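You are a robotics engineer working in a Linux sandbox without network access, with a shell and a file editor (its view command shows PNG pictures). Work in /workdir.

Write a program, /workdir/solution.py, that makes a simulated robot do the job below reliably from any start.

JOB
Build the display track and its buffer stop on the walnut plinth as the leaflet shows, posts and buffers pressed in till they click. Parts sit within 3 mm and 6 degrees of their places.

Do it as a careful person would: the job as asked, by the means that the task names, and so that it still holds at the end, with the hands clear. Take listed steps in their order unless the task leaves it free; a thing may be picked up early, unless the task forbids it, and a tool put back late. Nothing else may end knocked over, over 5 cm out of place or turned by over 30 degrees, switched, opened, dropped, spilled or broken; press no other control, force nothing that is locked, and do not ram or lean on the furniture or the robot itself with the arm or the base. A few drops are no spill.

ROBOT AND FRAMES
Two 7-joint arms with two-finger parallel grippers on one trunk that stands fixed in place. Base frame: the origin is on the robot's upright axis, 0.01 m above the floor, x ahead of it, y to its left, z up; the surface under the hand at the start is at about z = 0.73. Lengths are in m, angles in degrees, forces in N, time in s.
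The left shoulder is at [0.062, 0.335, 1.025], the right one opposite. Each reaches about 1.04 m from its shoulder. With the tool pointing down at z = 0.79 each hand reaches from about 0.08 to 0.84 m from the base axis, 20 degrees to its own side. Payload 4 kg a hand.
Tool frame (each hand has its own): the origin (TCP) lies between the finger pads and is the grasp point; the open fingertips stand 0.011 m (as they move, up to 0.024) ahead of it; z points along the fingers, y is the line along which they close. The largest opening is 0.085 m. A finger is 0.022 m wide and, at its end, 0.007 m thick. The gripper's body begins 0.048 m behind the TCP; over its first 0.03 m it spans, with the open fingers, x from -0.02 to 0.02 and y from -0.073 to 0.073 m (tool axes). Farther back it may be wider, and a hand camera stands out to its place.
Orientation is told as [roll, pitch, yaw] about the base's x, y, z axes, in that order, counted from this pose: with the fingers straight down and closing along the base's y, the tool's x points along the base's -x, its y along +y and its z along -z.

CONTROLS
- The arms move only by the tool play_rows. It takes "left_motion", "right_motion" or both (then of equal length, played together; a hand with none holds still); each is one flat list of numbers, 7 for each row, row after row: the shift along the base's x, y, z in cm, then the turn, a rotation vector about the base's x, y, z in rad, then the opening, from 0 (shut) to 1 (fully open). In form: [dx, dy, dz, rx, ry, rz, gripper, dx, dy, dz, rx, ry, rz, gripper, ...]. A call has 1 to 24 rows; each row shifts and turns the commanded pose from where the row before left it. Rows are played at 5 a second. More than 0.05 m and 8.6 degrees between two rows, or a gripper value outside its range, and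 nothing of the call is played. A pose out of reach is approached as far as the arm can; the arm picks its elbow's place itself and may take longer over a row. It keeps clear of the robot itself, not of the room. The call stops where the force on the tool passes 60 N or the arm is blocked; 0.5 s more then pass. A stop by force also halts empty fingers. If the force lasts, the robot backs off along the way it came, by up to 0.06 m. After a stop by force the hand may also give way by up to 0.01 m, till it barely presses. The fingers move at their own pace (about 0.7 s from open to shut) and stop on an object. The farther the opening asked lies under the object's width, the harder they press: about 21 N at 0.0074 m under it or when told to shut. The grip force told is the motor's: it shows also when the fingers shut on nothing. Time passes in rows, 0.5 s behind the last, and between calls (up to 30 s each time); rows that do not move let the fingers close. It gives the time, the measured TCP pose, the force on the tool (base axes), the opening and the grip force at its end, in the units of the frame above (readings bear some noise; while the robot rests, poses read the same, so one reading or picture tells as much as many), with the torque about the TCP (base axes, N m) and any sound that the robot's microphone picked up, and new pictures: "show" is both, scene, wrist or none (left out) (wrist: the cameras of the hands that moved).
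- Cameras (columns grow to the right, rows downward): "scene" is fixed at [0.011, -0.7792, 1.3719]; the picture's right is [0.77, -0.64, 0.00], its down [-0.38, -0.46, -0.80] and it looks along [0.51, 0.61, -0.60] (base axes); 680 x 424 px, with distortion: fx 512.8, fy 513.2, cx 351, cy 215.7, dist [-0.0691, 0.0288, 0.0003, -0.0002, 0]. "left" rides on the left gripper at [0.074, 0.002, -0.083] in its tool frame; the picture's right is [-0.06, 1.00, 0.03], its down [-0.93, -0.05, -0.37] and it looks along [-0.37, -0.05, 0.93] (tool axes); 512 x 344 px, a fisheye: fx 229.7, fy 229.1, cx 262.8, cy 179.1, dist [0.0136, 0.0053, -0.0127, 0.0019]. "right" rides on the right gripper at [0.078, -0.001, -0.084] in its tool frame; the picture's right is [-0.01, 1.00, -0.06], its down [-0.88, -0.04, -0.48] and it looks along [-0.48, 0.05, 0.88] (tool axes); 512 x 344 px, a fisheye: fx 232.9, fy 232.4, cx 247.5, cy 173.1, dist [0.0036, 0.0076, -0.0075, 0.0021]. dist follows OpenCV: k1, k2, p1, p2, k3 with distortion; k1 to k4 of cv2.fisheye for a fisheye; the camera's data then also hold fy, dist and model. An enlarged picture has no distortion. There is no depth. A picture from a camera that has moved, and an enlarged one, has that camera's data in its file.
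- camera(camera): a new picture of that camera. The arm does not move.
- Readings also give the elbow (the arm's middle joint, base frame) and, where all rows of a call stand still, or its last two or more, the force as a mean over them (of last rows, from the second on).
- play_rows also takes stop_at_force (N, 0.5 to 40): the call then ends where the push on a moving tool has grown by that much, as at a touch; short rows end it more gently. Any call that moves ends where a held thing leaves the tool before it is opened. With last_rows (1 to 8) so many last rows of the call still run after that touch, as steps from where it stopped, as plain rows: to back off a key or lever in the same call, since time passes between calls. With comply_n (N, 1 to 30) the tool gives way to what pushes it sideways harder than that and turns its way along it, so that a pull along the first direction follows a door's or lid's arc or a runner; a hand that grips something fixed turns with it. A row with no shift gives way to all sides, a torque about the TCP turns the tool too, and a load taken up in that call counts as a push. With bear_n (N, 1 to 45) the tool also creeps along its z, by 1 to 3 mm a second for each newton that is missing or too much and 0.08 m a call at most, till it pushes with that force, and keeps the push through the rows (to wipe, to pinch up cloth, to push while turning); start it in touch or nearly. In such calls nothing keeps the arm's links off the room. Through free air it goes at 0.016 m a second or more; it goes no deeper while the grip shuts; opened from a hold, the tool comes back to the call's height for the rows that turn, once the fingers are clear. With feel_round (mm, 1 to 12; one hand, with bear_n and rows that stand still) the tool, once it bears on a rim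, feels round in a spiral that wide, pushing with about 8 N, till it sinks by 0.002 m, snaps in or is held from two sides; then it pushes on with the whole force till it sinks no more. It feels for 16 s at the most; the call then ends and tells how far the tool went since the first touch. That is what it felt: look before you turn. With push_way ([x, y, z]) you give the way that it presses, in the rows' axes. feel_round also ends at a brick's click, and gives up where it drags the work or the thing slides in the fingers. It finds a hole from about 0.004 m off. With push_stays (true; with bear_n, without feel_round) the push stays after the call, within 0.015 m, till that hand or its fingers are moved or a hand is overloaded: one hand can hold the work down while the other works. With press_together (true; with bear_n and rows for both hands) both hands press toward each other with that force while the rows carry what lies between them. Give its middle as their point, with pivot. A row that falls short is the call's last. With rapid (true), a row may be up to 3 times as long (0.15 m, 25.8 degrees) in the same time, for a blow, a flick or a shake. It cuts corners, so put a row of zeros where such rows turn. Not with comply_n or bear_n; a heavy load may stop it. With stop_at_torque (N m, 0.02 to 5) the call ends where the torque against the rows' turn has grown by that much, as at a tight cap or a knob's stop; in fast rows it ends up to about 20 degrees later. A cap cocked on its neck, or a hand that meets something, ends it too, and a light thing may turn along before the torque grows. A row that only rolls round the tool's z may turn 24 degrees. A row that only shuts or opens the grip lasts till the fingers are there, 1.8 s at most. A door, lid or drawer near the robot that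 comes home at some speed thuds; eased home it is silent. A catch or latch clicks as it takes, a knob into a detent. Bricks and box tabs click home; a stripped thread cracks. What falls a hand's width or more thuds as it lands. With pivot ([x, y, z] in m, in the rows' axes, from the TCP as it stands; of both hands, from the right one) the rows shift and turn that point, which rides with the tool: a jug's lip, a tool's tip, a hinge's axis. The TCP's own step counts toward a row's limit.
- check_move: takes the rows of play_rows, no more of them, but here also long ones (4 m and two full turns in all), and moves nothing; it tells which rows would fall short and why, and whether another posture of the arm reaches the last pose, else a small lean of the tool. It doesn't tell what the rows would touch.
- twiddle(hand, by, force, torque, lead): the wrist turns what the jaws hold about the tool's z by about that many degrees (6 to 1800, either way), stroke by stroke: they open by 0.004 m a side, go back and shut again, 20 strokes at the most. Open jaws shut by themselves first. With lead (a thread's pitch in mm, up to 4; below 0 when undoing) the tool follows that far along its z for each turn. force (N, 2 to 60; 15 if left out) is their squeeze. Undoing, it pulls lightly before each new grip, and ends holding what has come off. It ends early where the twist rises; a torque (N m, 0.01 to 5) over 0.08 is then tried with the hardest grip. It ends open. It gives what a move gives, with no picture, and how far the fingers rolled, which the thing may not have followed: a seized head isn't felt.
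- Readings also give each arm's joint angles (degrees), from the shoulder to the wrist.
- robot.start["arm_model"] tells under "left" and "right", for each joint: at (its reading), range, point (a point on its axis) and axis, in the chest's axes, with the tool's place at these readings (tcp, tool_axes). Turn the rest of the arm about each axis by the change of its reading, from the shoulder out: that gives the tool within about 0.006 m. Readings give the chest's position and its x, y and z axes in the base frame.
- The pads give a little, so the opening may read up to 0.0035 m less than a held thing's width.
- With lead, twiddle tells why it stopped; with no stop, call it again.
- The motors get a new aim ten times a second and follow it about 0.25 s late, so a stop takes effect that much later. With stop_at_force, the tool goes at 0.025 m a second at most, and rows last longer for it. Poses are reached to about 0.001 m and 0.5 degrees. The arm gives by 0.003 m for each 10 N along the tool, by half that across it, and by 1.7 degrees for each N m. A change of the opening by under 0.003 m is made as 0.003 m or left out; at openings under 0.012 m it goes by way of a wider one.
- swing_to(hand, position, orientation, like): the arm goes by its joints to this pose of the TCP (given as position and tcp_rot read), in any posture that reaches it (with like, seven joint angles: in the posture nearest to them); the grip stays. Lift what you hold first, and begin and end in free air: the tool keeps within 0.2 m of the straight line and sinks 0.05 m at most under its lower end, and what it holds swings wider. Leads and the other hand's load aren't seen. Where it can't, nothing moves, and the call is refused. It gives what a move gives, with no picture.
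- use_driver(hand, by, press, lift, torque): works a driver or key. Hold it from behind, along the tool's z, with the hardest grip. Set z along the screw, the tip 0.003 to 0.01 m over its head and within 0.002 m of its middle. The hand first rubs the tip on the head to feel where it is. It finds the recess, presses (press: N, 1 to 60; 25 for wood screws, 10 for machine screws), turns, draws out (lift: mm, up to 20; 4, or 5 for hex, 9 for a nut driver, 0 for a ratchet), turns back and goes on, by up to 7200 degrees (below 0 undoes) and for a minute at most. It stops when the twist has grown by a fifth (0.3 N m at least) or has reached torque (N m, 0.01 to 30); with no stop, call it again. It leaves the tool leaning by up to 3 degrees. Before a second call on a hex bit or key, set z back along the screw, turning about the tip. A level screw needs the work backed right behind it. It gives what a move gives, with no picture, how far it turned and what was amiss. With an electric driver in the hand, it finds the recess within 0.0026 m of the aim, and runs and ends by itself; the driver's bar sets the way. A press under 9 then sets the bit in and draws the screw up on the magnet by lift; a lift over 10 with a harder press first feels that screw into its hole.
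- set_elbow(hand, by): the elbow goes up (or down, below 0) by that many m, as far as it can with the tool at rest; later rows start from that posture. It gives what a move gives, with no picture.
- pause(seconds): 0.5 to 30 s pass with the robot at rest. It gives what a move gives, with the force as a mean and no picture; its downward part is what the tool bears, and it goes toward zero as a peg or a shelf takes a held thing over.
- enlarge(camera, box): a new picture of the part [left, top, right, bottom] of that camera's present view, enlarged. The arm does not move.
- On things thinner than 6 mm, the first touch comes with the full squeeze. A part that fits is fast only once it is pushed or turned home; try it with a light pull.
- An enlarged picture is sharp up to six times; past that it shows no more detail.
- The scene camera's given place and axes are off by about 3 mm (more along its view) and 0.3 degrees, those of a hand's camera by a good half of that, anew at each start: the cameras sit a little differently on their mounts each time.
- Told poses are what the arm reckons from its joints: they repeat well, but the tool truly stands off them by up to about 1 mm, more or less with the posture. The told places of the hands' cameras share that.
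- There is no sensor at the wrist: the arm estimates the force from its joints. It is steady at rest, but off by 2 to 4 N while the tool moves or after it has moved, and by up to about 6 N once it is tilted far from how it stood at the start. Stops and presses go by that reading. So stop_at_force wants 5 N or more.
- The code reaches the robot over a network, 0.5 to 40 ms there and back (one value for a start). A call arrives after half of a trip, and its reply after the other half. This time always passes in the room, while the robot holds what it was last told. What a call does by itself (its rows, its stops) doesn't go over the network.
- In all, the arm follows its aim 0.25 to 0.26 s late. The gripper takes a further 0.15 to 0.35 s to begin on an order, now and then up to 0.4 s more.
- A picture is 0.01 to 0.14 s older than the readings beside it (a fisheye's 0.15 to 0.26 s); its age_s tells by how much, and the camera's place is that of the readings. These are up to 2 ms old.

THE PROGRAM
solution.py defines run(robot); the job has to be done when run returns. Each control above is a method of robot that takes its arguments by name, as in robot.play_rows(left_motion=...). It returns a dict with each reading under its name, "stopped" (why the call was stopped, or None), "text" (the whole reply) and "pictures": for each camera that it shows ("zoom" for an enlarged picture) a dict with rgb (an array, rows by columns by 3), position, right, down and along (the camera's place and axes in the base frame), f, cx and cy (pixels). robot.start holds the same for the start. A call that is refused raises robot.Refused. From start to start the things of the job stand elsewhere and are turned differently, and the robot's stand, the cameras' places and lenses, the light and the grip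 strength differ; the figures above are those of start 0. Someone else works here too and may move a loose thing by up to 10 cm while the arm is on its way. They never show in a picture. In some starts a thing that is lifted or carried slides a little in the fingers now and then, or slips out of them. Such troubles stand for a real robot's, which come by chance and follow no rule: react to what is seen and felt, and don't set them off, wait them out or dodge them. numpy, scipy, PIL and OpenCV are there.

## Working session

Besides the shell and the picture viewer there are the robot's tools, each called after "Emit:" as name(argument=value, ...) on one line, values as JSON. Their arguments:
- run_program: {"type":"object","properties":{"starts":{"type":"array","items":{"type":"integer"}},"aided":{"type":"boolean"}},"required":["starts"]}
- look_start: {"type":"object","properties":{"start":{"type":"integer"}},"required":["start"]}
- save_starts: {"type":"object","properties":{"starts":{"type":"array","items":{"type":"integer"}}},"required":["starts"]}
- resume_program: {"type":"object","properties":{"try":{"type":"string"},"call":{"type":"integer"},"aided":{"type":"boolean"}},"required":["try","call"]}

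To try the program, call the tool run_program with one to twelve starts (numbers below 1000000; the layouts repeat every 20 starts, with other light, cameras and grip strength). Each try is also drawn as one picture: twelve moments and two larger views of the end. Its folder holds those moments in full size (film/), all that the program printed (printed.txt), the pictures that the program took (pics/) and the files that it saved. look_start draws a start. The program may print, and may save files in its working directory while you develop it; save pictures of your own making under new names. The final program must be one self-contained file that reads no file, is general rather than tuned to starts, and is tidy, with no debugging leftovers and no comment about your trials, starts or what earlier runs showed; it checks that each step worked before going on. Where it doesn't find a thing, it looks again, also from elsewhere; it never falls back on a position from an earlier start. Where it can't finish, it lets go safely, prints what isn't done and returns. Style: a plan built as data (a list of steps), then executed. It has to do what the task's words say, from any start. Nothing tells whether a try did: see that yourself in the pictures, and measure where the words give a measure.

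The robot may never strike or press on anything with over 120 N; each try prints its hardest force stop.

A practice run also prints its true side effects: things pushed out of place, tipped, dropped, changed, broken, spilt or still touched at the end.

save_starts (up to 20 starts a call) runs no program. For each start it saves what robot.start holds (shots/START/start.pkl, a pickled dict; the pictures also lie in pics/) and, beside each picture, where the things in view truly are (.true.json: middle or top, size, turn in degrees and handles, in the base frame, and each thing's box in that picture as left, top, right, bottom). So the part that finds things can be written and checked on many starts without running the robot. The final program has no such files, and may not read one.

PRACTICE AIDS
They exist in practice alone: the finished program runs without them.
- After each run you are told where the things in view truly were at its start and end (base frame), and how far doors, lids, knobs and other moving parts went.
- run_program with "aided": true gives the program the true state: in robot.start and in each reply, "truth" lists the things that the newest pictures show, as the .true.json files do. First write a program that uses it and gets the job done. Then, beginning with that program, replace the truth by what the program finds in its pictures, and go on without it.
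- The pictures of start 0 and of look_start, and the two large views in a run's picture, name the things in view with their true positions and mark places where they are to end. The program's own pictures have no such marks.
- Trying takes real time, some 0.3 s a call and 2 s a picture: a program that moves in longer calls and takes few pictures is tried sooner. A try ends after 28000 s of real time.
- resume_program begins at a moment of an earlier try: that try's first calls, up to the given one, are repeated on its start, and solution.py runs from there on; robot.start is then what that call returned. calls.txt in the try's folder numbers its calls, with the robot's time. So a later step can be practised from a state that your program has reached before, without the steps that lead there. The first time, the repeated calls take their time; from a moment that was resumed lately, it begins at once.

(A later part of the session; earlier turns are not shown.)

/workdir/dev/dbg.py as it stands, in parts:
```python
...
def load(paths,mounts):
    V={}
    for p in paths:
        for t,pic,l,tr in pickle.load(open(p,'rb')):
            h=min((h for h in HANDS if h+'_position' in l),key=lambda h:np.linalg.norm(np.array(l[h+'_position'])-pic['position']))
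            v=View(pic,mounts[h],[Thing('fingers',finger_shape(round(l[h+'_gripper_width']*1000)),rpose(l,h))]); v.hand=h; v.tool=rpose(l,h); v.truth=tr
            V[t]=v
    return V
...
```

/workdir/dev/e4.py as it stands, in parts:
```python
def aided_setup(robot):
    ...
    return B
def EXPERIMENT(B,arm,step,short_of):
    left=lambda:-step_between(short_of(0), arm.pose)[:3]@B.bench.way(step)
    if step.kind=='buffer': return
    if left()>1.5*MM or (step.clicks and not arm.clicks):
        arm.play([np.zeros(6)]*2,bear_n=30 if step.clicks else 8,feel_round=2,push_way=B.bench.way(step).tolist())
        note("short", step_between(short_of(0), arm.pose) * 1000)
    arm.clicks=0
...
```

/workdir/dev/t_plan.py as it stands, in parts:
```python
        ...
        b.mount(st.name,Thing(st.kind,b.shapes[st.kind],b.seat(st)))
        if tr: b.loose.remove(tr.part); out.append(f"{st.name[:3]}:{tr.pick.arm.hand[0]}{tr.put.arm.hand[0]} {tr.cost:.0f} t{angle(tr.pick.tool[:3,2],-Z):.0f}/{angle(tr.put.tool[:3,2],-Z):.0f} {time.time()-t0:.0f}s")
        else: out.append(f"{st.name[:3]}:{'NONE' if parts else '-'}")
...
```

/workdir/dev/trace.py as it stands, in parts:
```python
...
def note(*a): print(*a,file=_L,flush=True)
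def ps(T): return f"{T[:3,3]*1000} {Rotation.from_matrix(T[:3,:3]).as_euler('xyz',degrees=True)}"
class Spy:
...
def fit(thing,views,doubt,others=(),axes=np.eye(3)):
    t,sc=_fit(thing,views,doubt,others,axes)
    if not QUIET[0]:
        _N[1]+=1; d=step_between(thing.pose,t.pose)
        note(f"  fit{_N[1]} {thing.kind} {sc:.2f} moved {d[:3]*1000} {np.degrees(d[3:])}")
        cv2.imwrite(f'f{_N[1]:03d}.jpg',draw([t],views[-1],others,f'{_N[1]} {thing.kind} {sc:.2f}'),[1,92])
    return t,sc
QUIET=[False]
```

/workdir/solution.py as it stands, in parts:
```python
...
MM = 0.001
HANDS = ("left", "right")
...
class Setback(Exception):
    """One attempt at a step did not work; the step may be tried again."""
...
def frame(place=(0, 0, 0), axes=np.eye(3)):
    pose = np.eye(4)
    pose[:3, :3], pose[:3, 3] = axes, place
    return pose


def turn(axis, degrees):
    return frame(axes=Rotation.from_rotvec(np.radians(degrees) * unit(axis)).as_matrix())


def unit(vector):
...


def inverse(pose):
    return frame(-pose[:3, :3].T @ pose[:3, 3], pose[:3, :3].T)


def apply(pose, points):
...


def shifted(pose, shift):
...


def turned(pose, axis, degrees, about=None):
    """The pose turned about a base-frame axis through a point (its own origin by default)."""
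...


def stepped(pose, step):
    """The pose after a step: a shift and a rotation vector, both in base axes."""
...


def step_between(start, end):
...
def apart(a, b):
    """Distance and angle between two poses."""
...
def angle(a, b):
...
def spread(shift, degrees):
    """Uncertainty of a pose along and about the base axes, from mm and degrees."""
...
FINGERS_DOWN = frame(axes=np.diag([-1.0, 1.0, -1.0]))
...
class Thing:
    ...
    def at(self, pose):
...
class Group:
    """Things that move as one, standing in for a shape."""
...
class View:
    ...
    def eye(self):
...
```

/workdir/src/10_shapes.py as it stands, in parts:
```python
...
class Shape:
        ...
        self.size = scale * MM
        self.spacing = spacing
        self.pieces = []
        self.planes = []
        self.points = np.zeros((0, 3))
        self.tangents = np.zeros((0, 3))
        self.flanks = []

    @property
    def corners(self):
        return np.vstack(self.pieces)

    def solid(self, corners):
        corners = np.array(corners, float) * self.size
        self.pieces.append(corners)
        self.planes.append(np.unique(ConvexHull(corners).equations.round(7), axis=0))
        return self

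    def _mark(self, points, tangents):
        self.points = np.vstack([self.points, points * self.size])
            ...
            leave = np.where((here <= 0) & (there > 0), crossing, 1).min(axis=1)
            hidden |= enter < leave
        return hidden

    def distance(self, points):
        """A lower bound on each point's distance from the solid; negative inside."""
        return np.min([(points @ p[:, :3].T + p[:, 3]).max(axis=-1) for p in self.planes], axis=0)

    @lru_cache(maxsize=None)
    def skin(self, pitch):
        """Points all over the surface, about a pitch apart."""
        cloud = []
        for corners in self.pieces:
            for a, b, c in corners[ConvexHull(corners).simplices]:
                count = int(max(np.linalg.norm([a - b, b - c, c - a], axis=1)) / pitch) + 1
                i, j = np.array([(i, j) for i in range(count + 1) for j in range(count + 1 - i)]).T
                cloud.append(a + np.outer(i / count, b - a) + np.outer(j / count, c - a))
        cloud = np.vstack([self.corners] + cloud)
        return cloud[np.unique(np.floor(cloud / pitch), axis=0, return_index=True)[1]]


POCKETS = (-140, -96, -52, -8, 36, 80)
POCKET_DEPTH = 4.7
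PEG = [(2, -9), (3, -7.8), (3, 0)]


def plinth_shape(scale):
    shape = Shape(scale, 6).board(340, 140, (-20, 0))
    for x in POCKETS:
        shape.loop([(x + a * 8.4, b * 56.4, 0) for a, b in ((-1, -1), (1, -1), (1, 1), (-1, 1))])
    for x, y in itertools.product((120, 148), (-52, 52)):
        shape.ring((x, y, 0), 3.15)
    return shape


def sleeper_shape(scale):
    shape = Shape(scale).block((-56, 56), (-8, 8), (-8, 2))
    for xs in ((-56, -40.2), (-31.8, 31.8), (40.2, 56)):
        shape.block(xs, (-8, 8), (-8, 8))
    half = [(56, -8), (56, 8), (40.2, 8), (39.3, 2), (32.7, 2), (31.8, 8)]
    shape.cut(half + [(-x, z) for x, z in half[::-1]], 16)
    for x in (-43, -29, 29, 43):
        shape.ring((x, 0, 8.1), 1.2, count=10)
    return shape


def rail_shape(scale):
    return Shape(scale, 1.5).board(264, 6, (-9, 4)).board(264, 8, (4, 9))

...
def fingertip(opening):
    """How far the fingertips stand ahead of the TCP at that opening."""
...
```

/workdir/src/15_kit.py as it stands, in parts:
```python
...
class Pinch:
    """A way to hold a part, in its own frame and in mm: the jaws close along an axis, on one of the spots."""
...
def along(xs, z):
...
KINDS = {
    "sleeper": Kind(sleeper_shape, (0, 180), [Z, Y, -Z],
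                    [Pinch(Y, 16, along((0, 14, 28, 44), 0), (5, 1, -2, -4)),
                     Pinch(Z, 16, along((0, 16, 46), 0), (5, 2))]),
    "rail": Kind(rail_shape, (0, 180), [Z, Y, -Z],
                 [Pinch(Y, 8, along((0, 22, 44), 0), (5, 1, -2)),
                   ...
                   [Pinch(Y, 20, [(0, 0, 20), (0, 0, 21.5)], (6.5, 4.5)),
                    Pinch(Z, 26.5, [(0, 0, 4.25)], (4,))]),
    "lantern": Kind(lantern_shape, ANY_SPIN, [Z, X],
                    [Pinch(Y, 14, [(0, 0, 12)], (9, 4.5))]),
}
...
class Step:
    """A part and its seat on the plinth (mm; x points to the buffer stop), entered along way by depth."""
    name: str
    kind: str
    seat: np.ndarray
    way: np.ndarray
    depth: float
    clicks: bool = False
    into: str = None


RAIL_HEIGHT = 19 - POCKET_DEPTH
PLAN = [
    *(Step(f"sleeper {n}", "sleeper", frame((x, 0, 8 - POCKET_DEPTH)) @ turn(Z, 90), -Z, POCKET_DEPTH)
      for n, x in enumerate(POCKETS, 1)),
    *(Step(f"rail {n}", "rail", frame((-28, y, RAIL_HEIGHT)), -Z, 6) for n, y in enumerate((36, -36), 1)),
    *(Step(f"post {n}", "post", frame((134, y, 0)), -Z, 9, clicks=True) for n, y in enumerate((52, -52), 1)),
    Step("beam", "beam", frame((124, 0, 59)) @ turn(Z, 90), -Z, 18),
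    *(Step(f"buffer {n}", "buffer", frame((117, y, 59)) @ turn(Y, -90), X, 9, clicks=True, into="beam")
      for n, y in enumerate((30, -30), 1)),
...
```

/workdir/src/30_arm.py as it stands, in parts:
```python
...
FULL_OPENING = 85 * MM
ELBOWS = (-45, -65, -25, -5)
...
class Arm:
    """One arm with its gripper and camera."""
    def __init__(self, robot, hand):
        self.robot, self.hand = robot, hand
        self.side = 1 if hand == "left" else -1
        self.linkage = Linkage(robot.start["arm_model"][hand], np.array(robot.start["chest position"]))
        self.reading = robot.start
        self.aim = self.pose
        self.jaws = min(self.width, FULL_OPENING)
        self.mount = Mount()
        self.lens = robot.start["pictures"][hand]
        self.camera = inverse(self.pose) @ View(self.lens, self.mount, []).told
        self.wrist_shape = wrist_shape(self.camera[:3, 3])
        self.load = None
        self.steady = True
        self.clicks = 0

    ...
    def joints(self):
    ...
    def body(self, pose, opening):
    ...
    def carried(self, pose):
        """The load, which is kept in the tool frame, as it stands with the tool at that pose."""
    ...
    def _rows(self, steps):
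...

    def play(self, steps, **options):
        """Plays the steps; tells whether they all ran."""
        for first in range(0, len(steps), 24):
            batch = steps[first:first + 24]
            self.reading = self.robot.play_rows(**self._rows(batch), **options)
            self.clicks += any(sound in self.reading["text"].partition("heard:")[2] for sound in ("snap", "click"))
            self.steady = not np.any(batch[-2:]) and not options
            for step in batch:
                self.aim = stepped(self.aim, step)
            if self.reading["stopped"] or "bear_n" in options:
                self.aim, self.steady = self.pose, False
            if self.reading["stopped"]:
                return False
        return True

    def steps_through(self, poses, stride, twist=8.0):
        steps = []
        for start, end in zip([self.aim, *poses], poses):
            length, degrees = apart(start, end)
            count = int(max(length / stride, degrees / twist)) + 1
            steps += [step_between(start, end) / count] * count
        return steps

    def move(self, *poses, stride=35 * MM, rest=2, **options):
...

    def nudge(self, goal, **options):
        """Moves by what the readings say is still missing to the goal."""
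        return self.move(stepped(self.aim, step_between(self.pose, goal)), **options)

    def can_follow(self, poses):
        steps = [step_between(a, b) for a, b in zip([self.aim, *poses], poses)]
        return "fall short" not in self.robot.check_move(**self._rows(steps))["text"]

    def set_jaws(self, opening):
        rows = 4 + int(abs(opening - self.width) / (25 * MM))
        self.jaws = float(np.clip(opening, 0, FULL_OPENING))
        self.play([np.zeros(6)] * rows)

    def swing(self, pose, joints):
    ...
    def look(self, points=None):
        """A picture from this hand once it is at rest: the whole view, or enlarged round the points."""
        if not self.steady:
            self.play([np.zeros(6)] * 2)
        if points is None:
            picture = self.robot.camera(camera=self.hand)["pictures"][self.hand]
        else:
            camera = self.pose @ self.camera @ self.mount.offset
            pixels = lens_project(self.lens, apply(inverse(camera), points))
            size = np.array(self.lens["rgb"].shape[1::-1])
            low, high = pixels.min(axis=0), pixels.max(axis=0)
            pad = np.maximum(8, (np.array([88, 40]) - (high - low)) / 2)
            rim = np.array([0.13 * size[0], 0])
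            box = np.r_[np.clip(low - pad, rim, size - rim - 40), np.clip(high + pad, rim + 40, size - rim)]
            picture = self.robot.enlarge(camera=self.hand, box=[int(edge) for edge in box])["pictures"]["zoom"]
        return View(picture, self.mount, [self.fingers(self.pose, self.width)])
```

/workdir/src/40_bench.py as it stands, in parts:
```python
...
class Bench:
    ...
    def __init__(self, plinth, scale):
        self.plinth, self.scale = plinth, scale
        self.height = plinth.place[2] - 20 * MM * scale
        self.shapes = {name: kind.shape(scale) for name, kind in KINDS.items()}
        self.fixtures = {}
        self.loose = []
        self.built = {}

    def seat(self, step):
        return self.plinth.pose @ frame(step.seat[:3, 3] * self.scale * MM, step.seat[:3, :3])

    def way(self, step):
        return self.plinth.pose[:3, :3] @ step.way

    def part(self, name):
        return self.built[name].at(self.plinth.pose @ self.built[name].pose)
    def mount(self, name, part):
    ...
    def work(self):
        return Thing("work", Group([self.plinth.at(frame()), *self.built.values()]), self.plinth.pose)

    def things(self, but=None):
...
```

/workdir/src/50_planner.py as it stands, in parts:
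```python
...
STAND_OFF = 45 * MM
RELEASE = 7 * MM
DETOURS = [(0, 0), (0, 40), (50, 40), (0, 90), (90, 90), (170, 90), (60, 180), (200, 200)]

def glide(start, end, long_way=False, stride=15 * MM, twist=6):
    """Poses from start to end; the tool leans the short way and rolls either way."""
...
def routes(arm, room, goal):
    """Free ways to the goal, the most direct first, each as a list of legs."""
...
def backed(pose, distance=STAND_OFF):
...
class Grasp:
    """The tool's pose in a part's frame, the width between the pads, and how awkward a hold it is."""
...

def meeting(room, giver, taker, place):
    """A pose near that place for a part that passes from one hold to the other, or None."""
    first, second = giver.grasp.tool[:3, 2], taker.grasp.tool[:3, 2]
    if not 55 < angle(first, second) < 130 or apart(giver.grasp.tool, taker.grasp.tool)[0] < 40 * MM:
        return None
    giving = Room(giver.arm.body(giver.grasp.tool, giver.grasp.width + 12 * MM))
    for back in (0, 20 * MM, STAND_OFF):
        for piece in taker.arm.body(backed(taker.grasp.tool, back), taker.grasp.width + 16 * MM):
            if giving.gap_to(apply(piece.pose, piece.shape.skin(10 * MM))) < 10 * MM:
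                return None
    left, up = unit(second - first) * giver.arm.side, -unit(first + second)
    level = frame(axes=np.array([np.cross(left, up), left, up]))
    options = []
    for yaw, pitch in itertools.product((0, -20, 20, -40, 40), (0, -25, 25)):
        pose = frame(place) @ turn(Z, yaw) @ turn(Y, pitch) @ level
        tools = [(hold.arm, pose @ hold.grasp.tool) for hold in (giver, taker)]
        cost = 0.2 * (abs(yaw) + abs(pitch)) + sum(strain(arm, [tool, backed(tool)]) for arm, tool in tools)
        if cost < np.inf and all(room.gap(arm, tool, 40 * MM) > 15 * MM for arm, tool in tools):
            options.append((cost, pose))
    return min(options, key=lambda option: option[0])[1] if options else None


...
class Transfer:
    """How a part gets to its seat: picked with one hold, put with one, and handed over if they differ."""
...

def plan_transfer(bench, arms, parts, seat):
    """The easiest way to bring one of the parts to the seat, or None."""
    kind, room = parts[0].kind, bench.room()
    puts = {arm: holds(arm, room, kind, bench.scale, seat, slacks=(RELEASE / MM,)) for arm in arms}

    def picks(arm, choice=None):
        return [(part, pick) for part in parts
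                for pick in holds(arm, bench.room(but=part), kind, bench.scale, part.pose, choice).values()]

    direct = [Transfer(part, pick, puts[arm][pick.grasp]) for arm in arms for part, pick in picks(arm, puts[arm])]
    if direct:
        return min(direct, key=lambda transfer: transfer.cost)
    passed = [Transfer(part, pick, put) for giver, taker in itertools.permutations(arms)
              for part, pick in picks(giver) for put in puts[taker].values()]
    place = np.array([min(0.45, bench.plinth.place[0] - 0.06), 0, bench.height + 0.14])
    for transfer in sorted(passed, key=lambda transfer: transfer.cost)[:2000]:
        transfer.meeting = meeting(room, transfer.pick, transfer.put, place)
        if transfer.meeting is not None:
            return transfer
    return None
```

```bash
cd /workdir && tail -3 runs/009_start8/trace.txt | cut -c1-250
python3 - <<'E'
s=open('src/15_kit.py').read()
s=s.replace('''                    Pinch(Z, 26.5, [(0, 0, 4.25)], (4,))]),''','''                    Pinch(Z, 26.5, along((0, 6), 4.25), (6, 3))]),''')
s=s.replace('''[Pinch(Y, 14, [(0, 0, 12)], (9, 4.5))]),''','''[Pinch(Y, 14, [(0, 0, 12), (0, 0, 17)], (9, 4.5, 0, -4)),
                     Pinch(Z, 37, along((0, 6), 9.5), (4.5, 2))]),''')
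s=s.replace("frame((-28, y","frame((-28.5, y")
open('src/15_kit.py','w').write(s)

s=open('src/30_arm.py').read()
a=s.index("    def play(self"); b=s.index("    def steps_through")
s=s[:a]+'''    def call(self, control, **arguments):
        reply = getattr(self.robot, control)(**arguments)
        self.clicks += any(sound in reply["text"].partition("heard:")[2] for sound in ("snap", "click"))
        return reply

    def play(self, steps, **options):
        """Plays the steps; tells whether they all ran."""
        for first in range(0, len(steps), 24):
            batch = steps[first:first + 24]
            self.reading = self.call("play_rows", **self._rows(batch), **options)
            stopped = self.reading["stopped"]
            self.steady = not (np.any(batch[-2:]) or stopped)
            for step in batch:
                self.aim = self.pose if stopped else stepped(self.aim, step)
            if self.load and (self.width < 3 * MM or "left the tool" in (stopped or "")):
                self.dropped, self.load = self.carried(self.pose)[0], None
                raise Setback(f"the {self.dropped.kind} slipped out of the fingers")
            if stopped:
                return False
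        return True

'''+s[b:]
a=s.index("    def nudge(self"); b=s.index("    def can_follow")
s=s[:a]+'''    def nudge(self, goal, about=None, **options):
        """Makes up what the readings say is missing to a near goal, for a point that rides with the tool.

        A small lean is left alone: the wrist would stick and throw the tool off sideways.
        """
        about = goal[:3, 3] if about is None else about
        spin = step_between(self.pose, goal)[3:]
        if angle(self.pose[:3, 2], goal[:3, 2]) < 0.8:
            spin = (spin @ goal[:3, 2]) * goal[:3, 2]
        reached = stepped(self.pose, np.r_[0, 0, 0, spin])
        shift = about - apply(reached @ inverse(goal), about)
        return self.move(stepped(self.aim, np.r_[shift, spin]), **options)

'''+s[b:]
s=s.replace("        self.load = None\n","        self.load = None\n        self.dropped = None\n",1)
s=s.replace('self.robot.camera(camera=self.hand)','self.call("camera", camera=self.hand)').replace('self.robot.enlarge(camera=','self.call("enlarge", camera=')
s=s.replace('''    @property
    def force(self):
        return np.array(self.reading[self.hand + "_contact_force"])
''','''    @property
    def grip(self):
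        return self.reading[self.hand + "_grip_force"]
''')
s=s.replace('''        rows = 4 + int(abs(opening - self.width) / (25 * MM))
        self.jaws = float(np.clip(opening, 0, FULL_OPENING))
        self.play([np.zeros(6)] * rows)
''','''        opening = float(np.clip(opening, 0, FULL_OPENING))
        if opening != self.jaws:
            self.jaws = opening
            self.play([np.zeros(6)] * (4 + int(abs(opening - self.width) / (25 * MM))))
''')
open('src/30_arm.py','w').write(s)

s=open('src/50_planner.py').read()
a=s.index("@lru_cache(maxsize=None)\ndef grasps"); b=s.index("def meeting")
s=s[:a]+'''@lru_cache(maxsize=None)
def grasps(kind, scale):
    found = []
    for rank, pinch in enumerate(KINDS[kind].pinches):
        forward = -Z if pinch.axis is not Z else -X
        base = frame(axes=np.column_stack([np.cross(pinch.axis, forward), pinch.axis, forward]))
        for spot, pitch, flip, bite in itertools.product(pinch.spots, range(0, 360, 15), (0, 180), pinch.bites):
            tool = frame(np.array(spot) * scale * MM) @ base @ turn(Y, pitch) @ turn(Z, flip)
            width = pinch.width * scale * MM
            cost = 40 * rank + 0.5 * np.linalg.norm(np.subtract(spot, pinch.spots[0])) + 2.5 * (pinch.bites[0] - bite)
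            found.append(Grasp(backed(tool, fingertip(width) - bite * scale * MM), width, cost))
    return found


@dataclass(eq=False)
class Hold:
    """An arm with a grasp on a part, which is taken as spun about its axis, and how far the jaws may open."""
    arm: Arm
    grasp: Grasp
    spin: np.ndarray
    opening: float
    cost: float

    def tool(self, pose):
        return pose @ self.spin @ self.grasp.tool


def strain(arm, poses):
    """How near the arm comes to the ends of its reach and of its wrist's range; infinite beyond them."""
    postures = [arm.linkage.postures(pose) for pose in poses]
    if not all(map(len, postures)) or np.ptp([joints[0, 6] for joints in postures]) > 90:
        return np.inf
    stretch = max(map(arm.linkage.stretch, poses))
    return (300 * max(0, stretch - 0.95) + 0.3 * max(0, abs(postures[0][0, 6]) - 140)
            + 3 * (len(ELBOWS) - min(map(len, postures))) + 30 * max(0, -arm.side * poses[0][1, 3]))


def holds(arm, room, kind, pose, choice, slacks, most_lean):
    """The ways in which the arm can reach a part at that pose; the best for each grasp of the choice."""
    best = {}
    spins = [turn(Z, spin) for spin in KINDS[kind].spins]
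    for grasp, spin in itertools.product(choice, spins):
        tool = pose @ spin @ grasp.tool
        if -tool[2, 2] < np.cos(np.radians(most_lean)) or abs(tool[2, 1]) > most_lean / 150:
            continue
        cost = grasp.cost + 0.4 * angle(tool[:3, 2], -Z) + 20 * abs(tool[2, 1])
        if grasp in best and best[grasp].cost <= cost or arm.linkage.stretch(tool) > 0.99:
            continue
        for slack in slacks:
            opening = grasp.width + slack * MM
            if room.gap(arm, tool, opening) > 1.2 * MM:
                cost += 1.5 * (slacks[0] - slack) + strain(arm, [tool, backed(tool), shifted(tool, STAND_OFF * Z)])
                clear = min(room.gap(arm, backed(tool, d), opening) - d / 15 for d in (15 * MM, STAND_OFF)) > 0
                if clear and cost < (best[grasp].cost if grasp in best else np.inf):
                    best[grasp] = Hold(arm, grasp, spin, opening, cost)
                break
    return best


def plan_poke(arms, room, point):
    """An arm and a tool pose that set the shut fingertips on a point from above."""
    options = []
    for arm, yaw, lean in itertools.product(arms, range(0, 360, 30), (0, -15, 15, -30, 30)):
        tip = np.array([11 * MM * np.sign(lean), 0, fingertip(0)])
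        tool = frame(point) @ turn(Z, yaw) @ turn(Y, -lean) @ FINGERS_DOWN @ frame(-tip)
        if room.gap(arm, shifted(tool, 5 * MM * Z), 0) > 3 * MM:
            options.append((abs(lean) + strain(arm, [tool, backed(tool)]) + 0.02 * apart(arm.pose, tool)[1]
                            + 20 * apart(arm.pose, tool)[0], arm, tool))
    return cheapest(options, "no hand can reach there")


def cheapest(options, complaint):
    cost, *choice = min(options, key=lambda option: option[0], default=[np.inf])
    if cost == np.inf:
        raise Setback(complaint)
    return choice


'''+s[b:]
a=s.index("def plan_transfer")
s=s[:a]+'''def plan_transfer(bench, arms, parts, seat, most_lean=47):
    """The easiest way to bring one of the parts to the seat, or None."""
    kind, room = parts[0].kind, bench.room(but=parts[0] if len(parts) == 1 else None)
    every = grasps(kind, bench.scale)
    puts = {arm: holds(arm, room, kind, seat, every, PUT_SLACKS, most_lean) for arm in arms}

    def picks(arm, choice):
        return [(part, pick) for part in parts for pick in
                holds(arm, bench.room(but=part), kind, part.pose, choice, PICK_SLACKS, most_lean).values()]

    direct = [Transfer(part, pick, puts[arm][pick.grasp]) for arm in arms for part, pick in picks(arm, puts[arm])]
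    if direct:
        return min(direct, key=lambda transfer: transfer.cost)
    passed = [Transfer(part, pick, put) for giver, taker in itertools.permutations(arms)
              for part, pick in picks(giver, every) for put in puts[taker].values()]
    place = np.array([min(0.45, bench.plinth.place[0] - 0.06), 0, bench.height + 0.14])
    for transfer in sorted(passed, key=lambda transfer: transfer.cost)[:2000]:
        transfer.meeting = meeting(room, transfer.pick, transfer.put, place)
        if transfer.meeting is not None:
            return transfer
    return None


'''
s=s.replace("RELEASE = 7 * MM\n","PICK_SLACKS, PUT_SLACKS = (14, 9, 5), (7,)\n")
open('src/50_planner.py','w').write(s)

s=open('src/40_bench.py').read()
s=s.replace('''        self.height = plinth.place[2] - 20 * MM * scale
''','''        self.height = plinth.place[2] - 20 * MM * scale
        self.upright = plinth.pose[:3, 2]
''')
s=s.replace('''        return Thing("work", Group([self.plinth.at(frame()), *self.built.values()]), self.plinth.pose)
''','''        """The plinth and what is built on it as one thing, standing flat on the table."""
        up = self.plinth.pose[:3, 2]
        pose = turned(self.plinth.pose, np.cross(up, self.upright), angle(up, self.upright))
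        pose[2, 3] = self.height + 20 * MM * self.scale
        return Thing("work", Group([self.plinth.at(frame()), *self.built.values()]), pose)
''')
s=s.replace('''    def seat(self, step):
        return self.plinth.pose @ frame(step.seat[:3, 3] * self.scale * MM, step.seat[:3, :3])
''','''    def seat(self, step):
        """Where the step's part belongs, given where the plinth or the part that takes it stands."""
        seat = self.plinth.pose @ frame(step.seat[:3, 3] * self.scale * MM, step.seat[:3, :3])
        if step.into:
            seat = self.part(step.into.name).pose @ inverse(self.seat(step.into)) @ seat
        return seat
''').replace("return self.plinth.pose[:3, :3] @ step.way","return self.seat(step)[:3, :3] @ step.seat[:3, :3].T @ step.way")
open('src/40_bench.py','w').write(s)
s=open('src/15_kit.py').read()
s=s.replace('into: str = None','into: "Step" = None').replace('into="beam"','into=BEAM').replace('''    Step("beam", "beam", frame((124, 0, 59)) @ turn(Z, 90), -Z, 18),''','    BEAM,').replace('PLAN = [','BEAM = Step("beam", "beam", frame((124, 0, 59)) @ turn(Z, 90), -Z, 18)\nPLAN = [')
open('src/15_kit.py','w').write(s)
E
cat > src/70_builder.py <<'E'
# --------------------------------------------------------------------------
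# Building
# --------------------------------------------------------------------------

GOOD_FIT = 0.5


def sliding(shift, degrees):
    """Uncertainty of a pose that can only slide and turn on a plane across the third axis."""
    return spread(np.array([shift, shift, 0.6]), np.array([0.3, 0.3, degrees]))


def around(points, margin):
    return np.vstack([points + side * margin for side in (X, -X, Y, -Y)])


def refit(thing, views, doubts, others=(), axes=np.eye(3)):
    """The thing fitted with ever wider doubts until it sits well on its edges, or None."""
    best, score = None, GOOD_FIT
    for doubt in doubts:
        seen, merit = fit(thing, views, doubt, others, axes)
        if merit > score:
            best, score = seen, merit
        if score > GOOD_FIT + 0.15:
            break
    return best


class Builder:
    """Does the steps with both arms, and keeps the bench up to date."""

    def __init__(self, robot):
        self.arms = [Arm(robot, hand) for hand in HANDS]
        self.bench = None

    def other(self, arm):
        return self.arms[arm is self.arms[0]]

    @property
    def clicks(self):
        return sum(arm.clicks for arm in self.arms)

    def travel(self, arm, goal):
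        other = self.other(arm)
        room = self.bench.room(extra=other.body(other.pose, other.width) + other.carried(other.pose))
        arm.aim = shifted(arm.aim, arm.pose[:3, 3] - arm.aim[:3, 3])
        for legs in routes(arm, room, goal):
            if arm.can_follow([pose for leg in legs for pose in glide(*leg, 0.2, 40)]):
                poses = [pose for leg in legs for pose in (leg[0], *glide(*leg, 34 * MM, 7.5))]
                if not arm.move(*poses[1:]):
                    raise Setback(f"the {arm.hand} hand was stopped on its way")
                return
        raise Setback(f"the {arm.hand} hand has no free way")

    def park(self, arm):
        goal = frame((0.32, 0.5 * arm.side, self.bench.height + 0.24)) @ turn(Z, 90 * arm.side) @ FINGERS_DOWN
        if apart(arm.pose, goal)[0] > 20 * MM:
            self.travel(arm, goal)

    def close_on(self, arm, tool, width):
        """Reaches to the pose from its stand-off and shuts the jaws on something of that width."""
        opening = arm.jaws
        arm.move(backed(tool, 30 * MM), rest=1)
        arm.nudge(tool, stop_at_force=8, rest=0)
        if apart(arm.pose, tool)[0] < 3 * MM:
            arm.set_jaws(0)
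            if abs(arm.width - width) < 3.5 * MM:
                return
        self.let_go(arm, opening)
        raise Setback("the fingers did not get hold of the part")

    def let_go(self, arm, opening):
        arm.load = None
        arm.set_jaws(opening)
        arm.move(backed(arm.aim), stride=12 * MM)

    def pick(self, part, hold):
        arm = hold.arm
        self.park(self.other(arm))
        arm.set_jaws(hold.opening)
        self.travel(arm, backed(hold.tool(part.pose)))
        view = arm.look(around(part.corners, 8 * MM))
        seen = refit(part, [view], [spread(np.array([2, 2, 1]), 1.5), spread(5, 6)], self.bench.things(but=part))
        if seen is None:
            self.bench.loose.remove(part)
            raise Setback(f"the {part.kind} is no longer where it was")
        shift, degrees = apart(part.pose, seen.pose)
        part.pose = seen.pose
        if shift > 4 * MM or degrees > 6:
            raise Setback(f"the {part.kind} has moved")
        self.close_on(arm, hold.tool(part.pose), hold.grasp.width)
        self.bench.loose.remove(part)
        arm.load = part.at(inverse(arm.pose) @ part.pose @ hold.spin)
        arm.move(shifted(arm.aim, 12 * MM * Z), shifted(arm.aim, STAND_OFF * Z), stride=10 * MM, rest=0)

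    def hand_over(self, transfer):
        giver, taker, grasp = transfer.pick.arm, transfer.put.arm, transfer.put.grasp
        taker.set_jaws(grasp.width + 16 * MM)
        self.travel(giver, transfer.meeting @ inverse(giver.load.pose))
        self.travel(taker, backed(transfer.meeting @ grasp.tool))
        self.see_load(giver, giver.look(around(giver.carried(giver.pose)[0].corners, 8 * MM)))
        part = giver.carried(giver.pose)[0]
        part = refit(part, [taker.look(part.corners)], [spread(1.5, 1.5)], giver.body(giver.pose, giver.width)) or part
        self.close_on(taker, part.pose @ grasp.tool, grasp.width)
        taker.load = part.at(inverse(taker.pose) @ part.pose)
        self.let_go(giver, giver.width + 12 * MM)
        self.park(giver)

    def see_load(self, arm, view):
        """Measures how the load sits between the pads."""
        pose, doubt = arm.pose, spread if KINDS[arm.load.kind].round else sliding
        part = refit(arm.carried(pose)[0], [view], [doubt(1, 2), doubt(4, 5), doubt(6, 15)], axes=pose[:3, [2, 0, 1]])
        if part is None:
            arm.play([np.zeros(6)])
            raise Setback(f"the {arm.load.kind} sits askew in the fingers")
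        arm.load = part.at(inverse(pose) @ part.pose)

    def watch(self, arm, step):
        """Measures the load, if any, and the work round the step's seat in one picture."""
        bench = self.bench
        seated = Thing(step.kind, bench.shapes[step.kind], bench.seat(step))
        corners = np.vstack([thing.corners for thing in (seated, *arm.carried(arm.pose))])
        view = arm.look(np.vstack([around(corners, 12 * MM), around(seated.place, (30 if step.into else 65) * MM)]))
        if arm.load:
            self.see_load(arm, view)
        screens = bench.loose + (arm.carried(arm.pose) or [seated])
        work = refit(bench.work(), [view], [sliding(2, 0.7), sliding(6, 2)], screens)
        if work is None:
            raise Setback("the plinth is no longer where it was")
        bench.plinth.pose = work.pose
        if step.into:
            name = step.into.name
            screens += [bench.part(other) for other in bench.built if other != name]
            bench.mount(name, refit(bench.part(name), [view], [spread(0.7, 0.7)], screens) or bench.part(name))
        return view

    def wiggle(self, arm, way, radius):
        """Bears lightly along the way and circles across it, so that the load finds its seat."""
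        across = unit(np.cross(way, self.bench.plinth.pose[:3, 1]))
        base, centre = shifted(arm.aim, 2 * MM * way), arm.carried(arm.pose)[0].place
        poses = []
        for phase in np.linspace(0, 1, 21):
            offset = turn(way, 990 * phase)[:3, :3] @ across * radius * np.sqrt(phase)
            poses.append(shifted(turned(base, way, 0.4 * radius / MM * np.sin(10 * phase), centre), offset))
        arm.move(*poses, base, rest=0)

    def insert(self, step, hold):
        """Brings the load into its seat; a part that clicks goes in far enough to stay there by itself."""
        arm, bench = hold.arm, self.bench
        depth, enough = step.depth * MM * bench.scale, (4.5 if step.clicks else 1.3) * MM

        def goal(short):
            return shifted(bench.seat(step) @ hold.spin @ inverse(arm.load.pose), -short * bench.way(step))

        def advance(short, **options):
            arm.nudge(goal(short), bench.seat(step)[:3, 3] - short * bench.way(step), **options)
            note("lined", short * 1000, step_between(goal(0) @ arm.load.pose, arm.pose @ arm.load.pose) * 1000)

        def missing():
            return step_between(arm.pose, goal(0))[:3] @ bench.way(step)

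        self.travel(arm, shifted(goal(depth + 8 * MM), 25 * MM * Z))
        self.watch(arm, step)
        for attempt in range(4):
            arm.move(goal(depth + 7 * MM), stride=10 * MM)
            self.watch(arm, step)
            for gap in (4, 2):
                advance(depth + gap * MM, rest=1)
            if step.way is X:
                if attempt:
                    advance(depth - 1 * MM, rest=0)
                    self.wiggle(arm, bench.way(step), 1.2 * MM)
                advance(2 * MM, stride=2 * MM, stop_at_force=7)
                self.watch(arm, step)
            else:
                for radius in (0, 1.3 * MM, 2.2 * MM):
                    if radius:
                        self.wiggle(arm, bench.way(step), radius)
                    advance(-3 * MM, stride=2 * MM, stop_at_force=7, rest=0)
                    if missing() < enough:
                        break
            note("missing", missing() * 1000)
            if missing() < enough:
                return
            arm.move(shifted(arm.aim, (missing() - depth - 3 * MM) * bench.way(step)), stride=5 * MM, rest=0)
        raise Setback(f"the {step.kind} does not go into its seat")

    def press(self, step):
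        """Presses a post home with the shut fingertips."""
        post, clicks = self.bench.part(step.name), self.clicks
        arm, tool = plan_poke(self.arms, self.bench.room(), apply(post.pose, POST_TOP * self.bench.scale))
        self.park(self.other(arm))
        arm.set_jaws(0)
        self.travel(arm, shifted(tool, 25 * MM * Z))
        arm.nudge(shifted(tool, 4 * MM * Z), rest=1)
        for force in (20, 40):
            if self.clicks == clicks:
                arm.move(shifted(arm.aim, -28 * MM * Z), stride=2 * MM, stop_at_force=force, rest=0)
        arm.move(shifted(arm.aim, 30 * MM * Z))
        return arm

    def squeeze(self, step):
        """Presses a buffer home by shutting the jaws on its head and the back of the beam."""
        bench = self.bench
        endwise = [grasp for grasp in grasps(step.kind, bench.scale) if abs(grasp.tool[2, 1]) > 0.9]
        hold, = cheapest([(hold.cost + 20 * apart(arm.pose, bench.seat(step))[0], hold) for arm in self.arms for hold in
                          holds(arm, bench.room(), step.kind, bench.seat(step), endwise, (24,), 47).values()],
                         "no hand can reach the buffer")
        arm = hold.arm
        self.park(self.other(arm))
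        arm.set_jaws(hold.opening)
        self.travel(arm, backed(hold.tool(bench.seat(step))))
        self.watch(arm, step)
        tool = shifted(hold.tool(bench.seat(step)), 2 * MM * bench.way(step))
        arm.move(backed(tool, 25 * MM), rest=1)
        if arm.nudge(tool, stop_at_force=8, rest=0):
            arm.set_jaws(0)
        self.let_go(arm, hold.opening)
        return arm

    def check(self, arm, step):
        """Looks at the step's part in its seat; gives how far its farthest corner is off."""
        bench = self.bench
        bench.built.pop(step.name, None)
        view = self.watch(arm, step)
        seated = Thing(step.kind, bench.shapes[step.kind], bench.seat(step))
        part = refit(seated, [view], [spread(1.5, 1.5), spread(4, 5)], bench.things())
        if part is None:
            raise Setback(f"the {step.kind} is not in its seat")
        bench.mount(step.name, part)
        note("seen", ps(inverse(bench.seat(step)) @ part.pose), np.linalg.norm(part.corners - seated.corners, axis=1).max() * 1000)

    def attempt(self, step):
        parts = [part for part in self.bench.loose if part.kind == step.kind]
        transfer = parts and plan_transfer(self.bench, self.arms, parts, self.bench.seat(step))
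        if not transfer:
            raise Setback("no grasp")
        self.pick(transfer.part, transfer.pick)
        if transfer.meeting is not None:
            self.hand_over(transfer)
        arm, clicks = transfer.put.arm, self.clicks
        self.insert(step, transfer.put)
        if step.kind == "post" and self.clicks == clicks:
            arm.move(shifted(arm.aim, -20 * MM * Z), stride=2 * MM, stop_at_force=min(30, 0.5 * arm.grip), rest=0)
        self.let_go(arm, transfer.put.opening)
        self.check(arm, step)
        for _ in range(2):
            if step.clicks and self.clicks == clicks:
                self.check(self.squeeze(step) if step.way is X else self.press(step), step)
        note("CLICKS", self.clicks - clicks)


E
sed -i 's/^PEG = \[/POST_TOP = np.array([1, 0, 66]) * MM\nPEG = [/' src/10_shapes.py
python3 - <<'E'
s=open('/workdir/dev/e4.py').read()
s=s[:s.index('def EXPERIMENT')]+'''def lookat(B,pt,offs,pts=None,tag=None):
    a=B.arms[int(pt[1]<0)]; B.park(B.other(a)); a.set_jaws(.085); vs=[]
    for off in offs:
        o=[]; off=np.array(off)*[1,a.side,1]
        for yaw in range(0,360,30):
            t=turn(Z,yaw)@FINGERS_DOWN; sw=t[:3,:3]@unit(Z-.25*X); t=turned(t,np.cross(sw,-off),angle(sw,-off)); t=shifted(t,pt+off-apply(t,a.camera[:3,3]))
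            if B.bench.room().gap(a,t,.085)>.015: o.append((strain(a,[t])+.05*apart(a.pose,t)[1]+.3*angle(t[:3,2],-Z),t))
        try:
            B.travel(a,cheapest(o,'no view')[0]); vs.append(a.look(pts))
            if tag: LOG.append((tag,a.hand,vs[-1].picture,a.pose,a.width)); v=a.look(around(pt,.1)); LOG.append((tag,a.hand,v.picture,a.pose,a.width))
        except Setback as e: note('lookat',e)
    return vs
LOG=[]
def orient(B,kind):
    b=B.bench
    for p in [p for p in b.loose if p.kind==kind]:
        v=lookat(B,p.place,[(-.06,.04,.22)],around(p.corners,.02))
        if not v: continue
        QUIET[0]=True
        r=[(fit(p.at(turned(p.pose,Z,k,p.middle)),v,sliding(3,15)),k) for k in (range(0,360,30) if kind=='buffer' else (0,180))]
        QUIET[0]=False
        p.pose=fit(max(r,key=lambda x:x[0][1])[0][0],v,sliding(1,2))[0].pose
def run(robot):
    robot=Spy(robot); B=aided_setup(robot); b=B.bench
    for st in PLAN:
        note('==',st.name)
        try:
            if st.name in('beam','buffer 1'): orient(B,st.kind)
            if st.into and 'beam' not in b.built: break
            B.attempt(st)
        except Setback as e:
            note('SETBACK',e)
            if any(a.load for a in B.arms): break
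            for a in B.arms:
                if a.dropped:
                    p=a.dropped.middle; note('dropped at',p,p[2]-b.height); p[2]=b.height; a.dropped=None
                    lookat(B,p,[(-.03,0,.3),(-.1,.1,.27),(-.1,-.1,.27)],None,st.name)
                    note([t for t in robot.truth if st.kind in t['name']])
                    LOG.append(('state',st.name,st.kind,p,b.scale,[(t.kind,t.pose) for t in b.things()],{a.hand:a.mount.offset for a in B.arms},robot.truth))
                    pickle.dump(LOG,open('drop.pkl','wb'))
        except Exception: note(traceback.format_exc()); break
'''
open('/workdir/dev/e4.py','w').write(s)
E
cat src/*.py dev/trace.py dev/aid.py dev/e4.py > solution.py; sed -i 's/tr.pick.tool\[/tr.pick.tool(tr.part.pose)[/; s/tr.put.tool\[/tr.put.tool(b.seat(st))[/' dev/t_plan.py; python3 - 2 < dev/t_plan.py
```

```text
  fit51 lantern 0.86 moved [ 0.17 -0.27  0.78] [-0.01 -0.49  0.  ]
  #231 t360 l n24 d[-5.05 84.79 73.58]  -> [555.9 -76.9 848.6] F[ 0.1 -1.2  0.4] w0.0 g26.9 J7 29.3 | stopped in row 9 (left hand): the held thing left the tool; the commanded pose is now the measured one
SETBACK the left hand was stopped on its way
2 sle:ll 20 t0/0 2s | sle:ll 20 t0/0 2s | sle:ll 20 t0/0 2s | sle:ll 20 t0/0 2s | sle:rr 23 t0/0 1s | sle:NONE | rai:ll 20 t0/0 1s | rai:ll 20 t0/0 1s | pos:rr 8 t0/0 0s | pos:rr 0 t0/0 0s | bea:lr 64 t15/0 1s | buf:rr 11 t11/0 1s | buf:rr 5 t11/0 1s | lan:rr 24 t30/30 3s
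```

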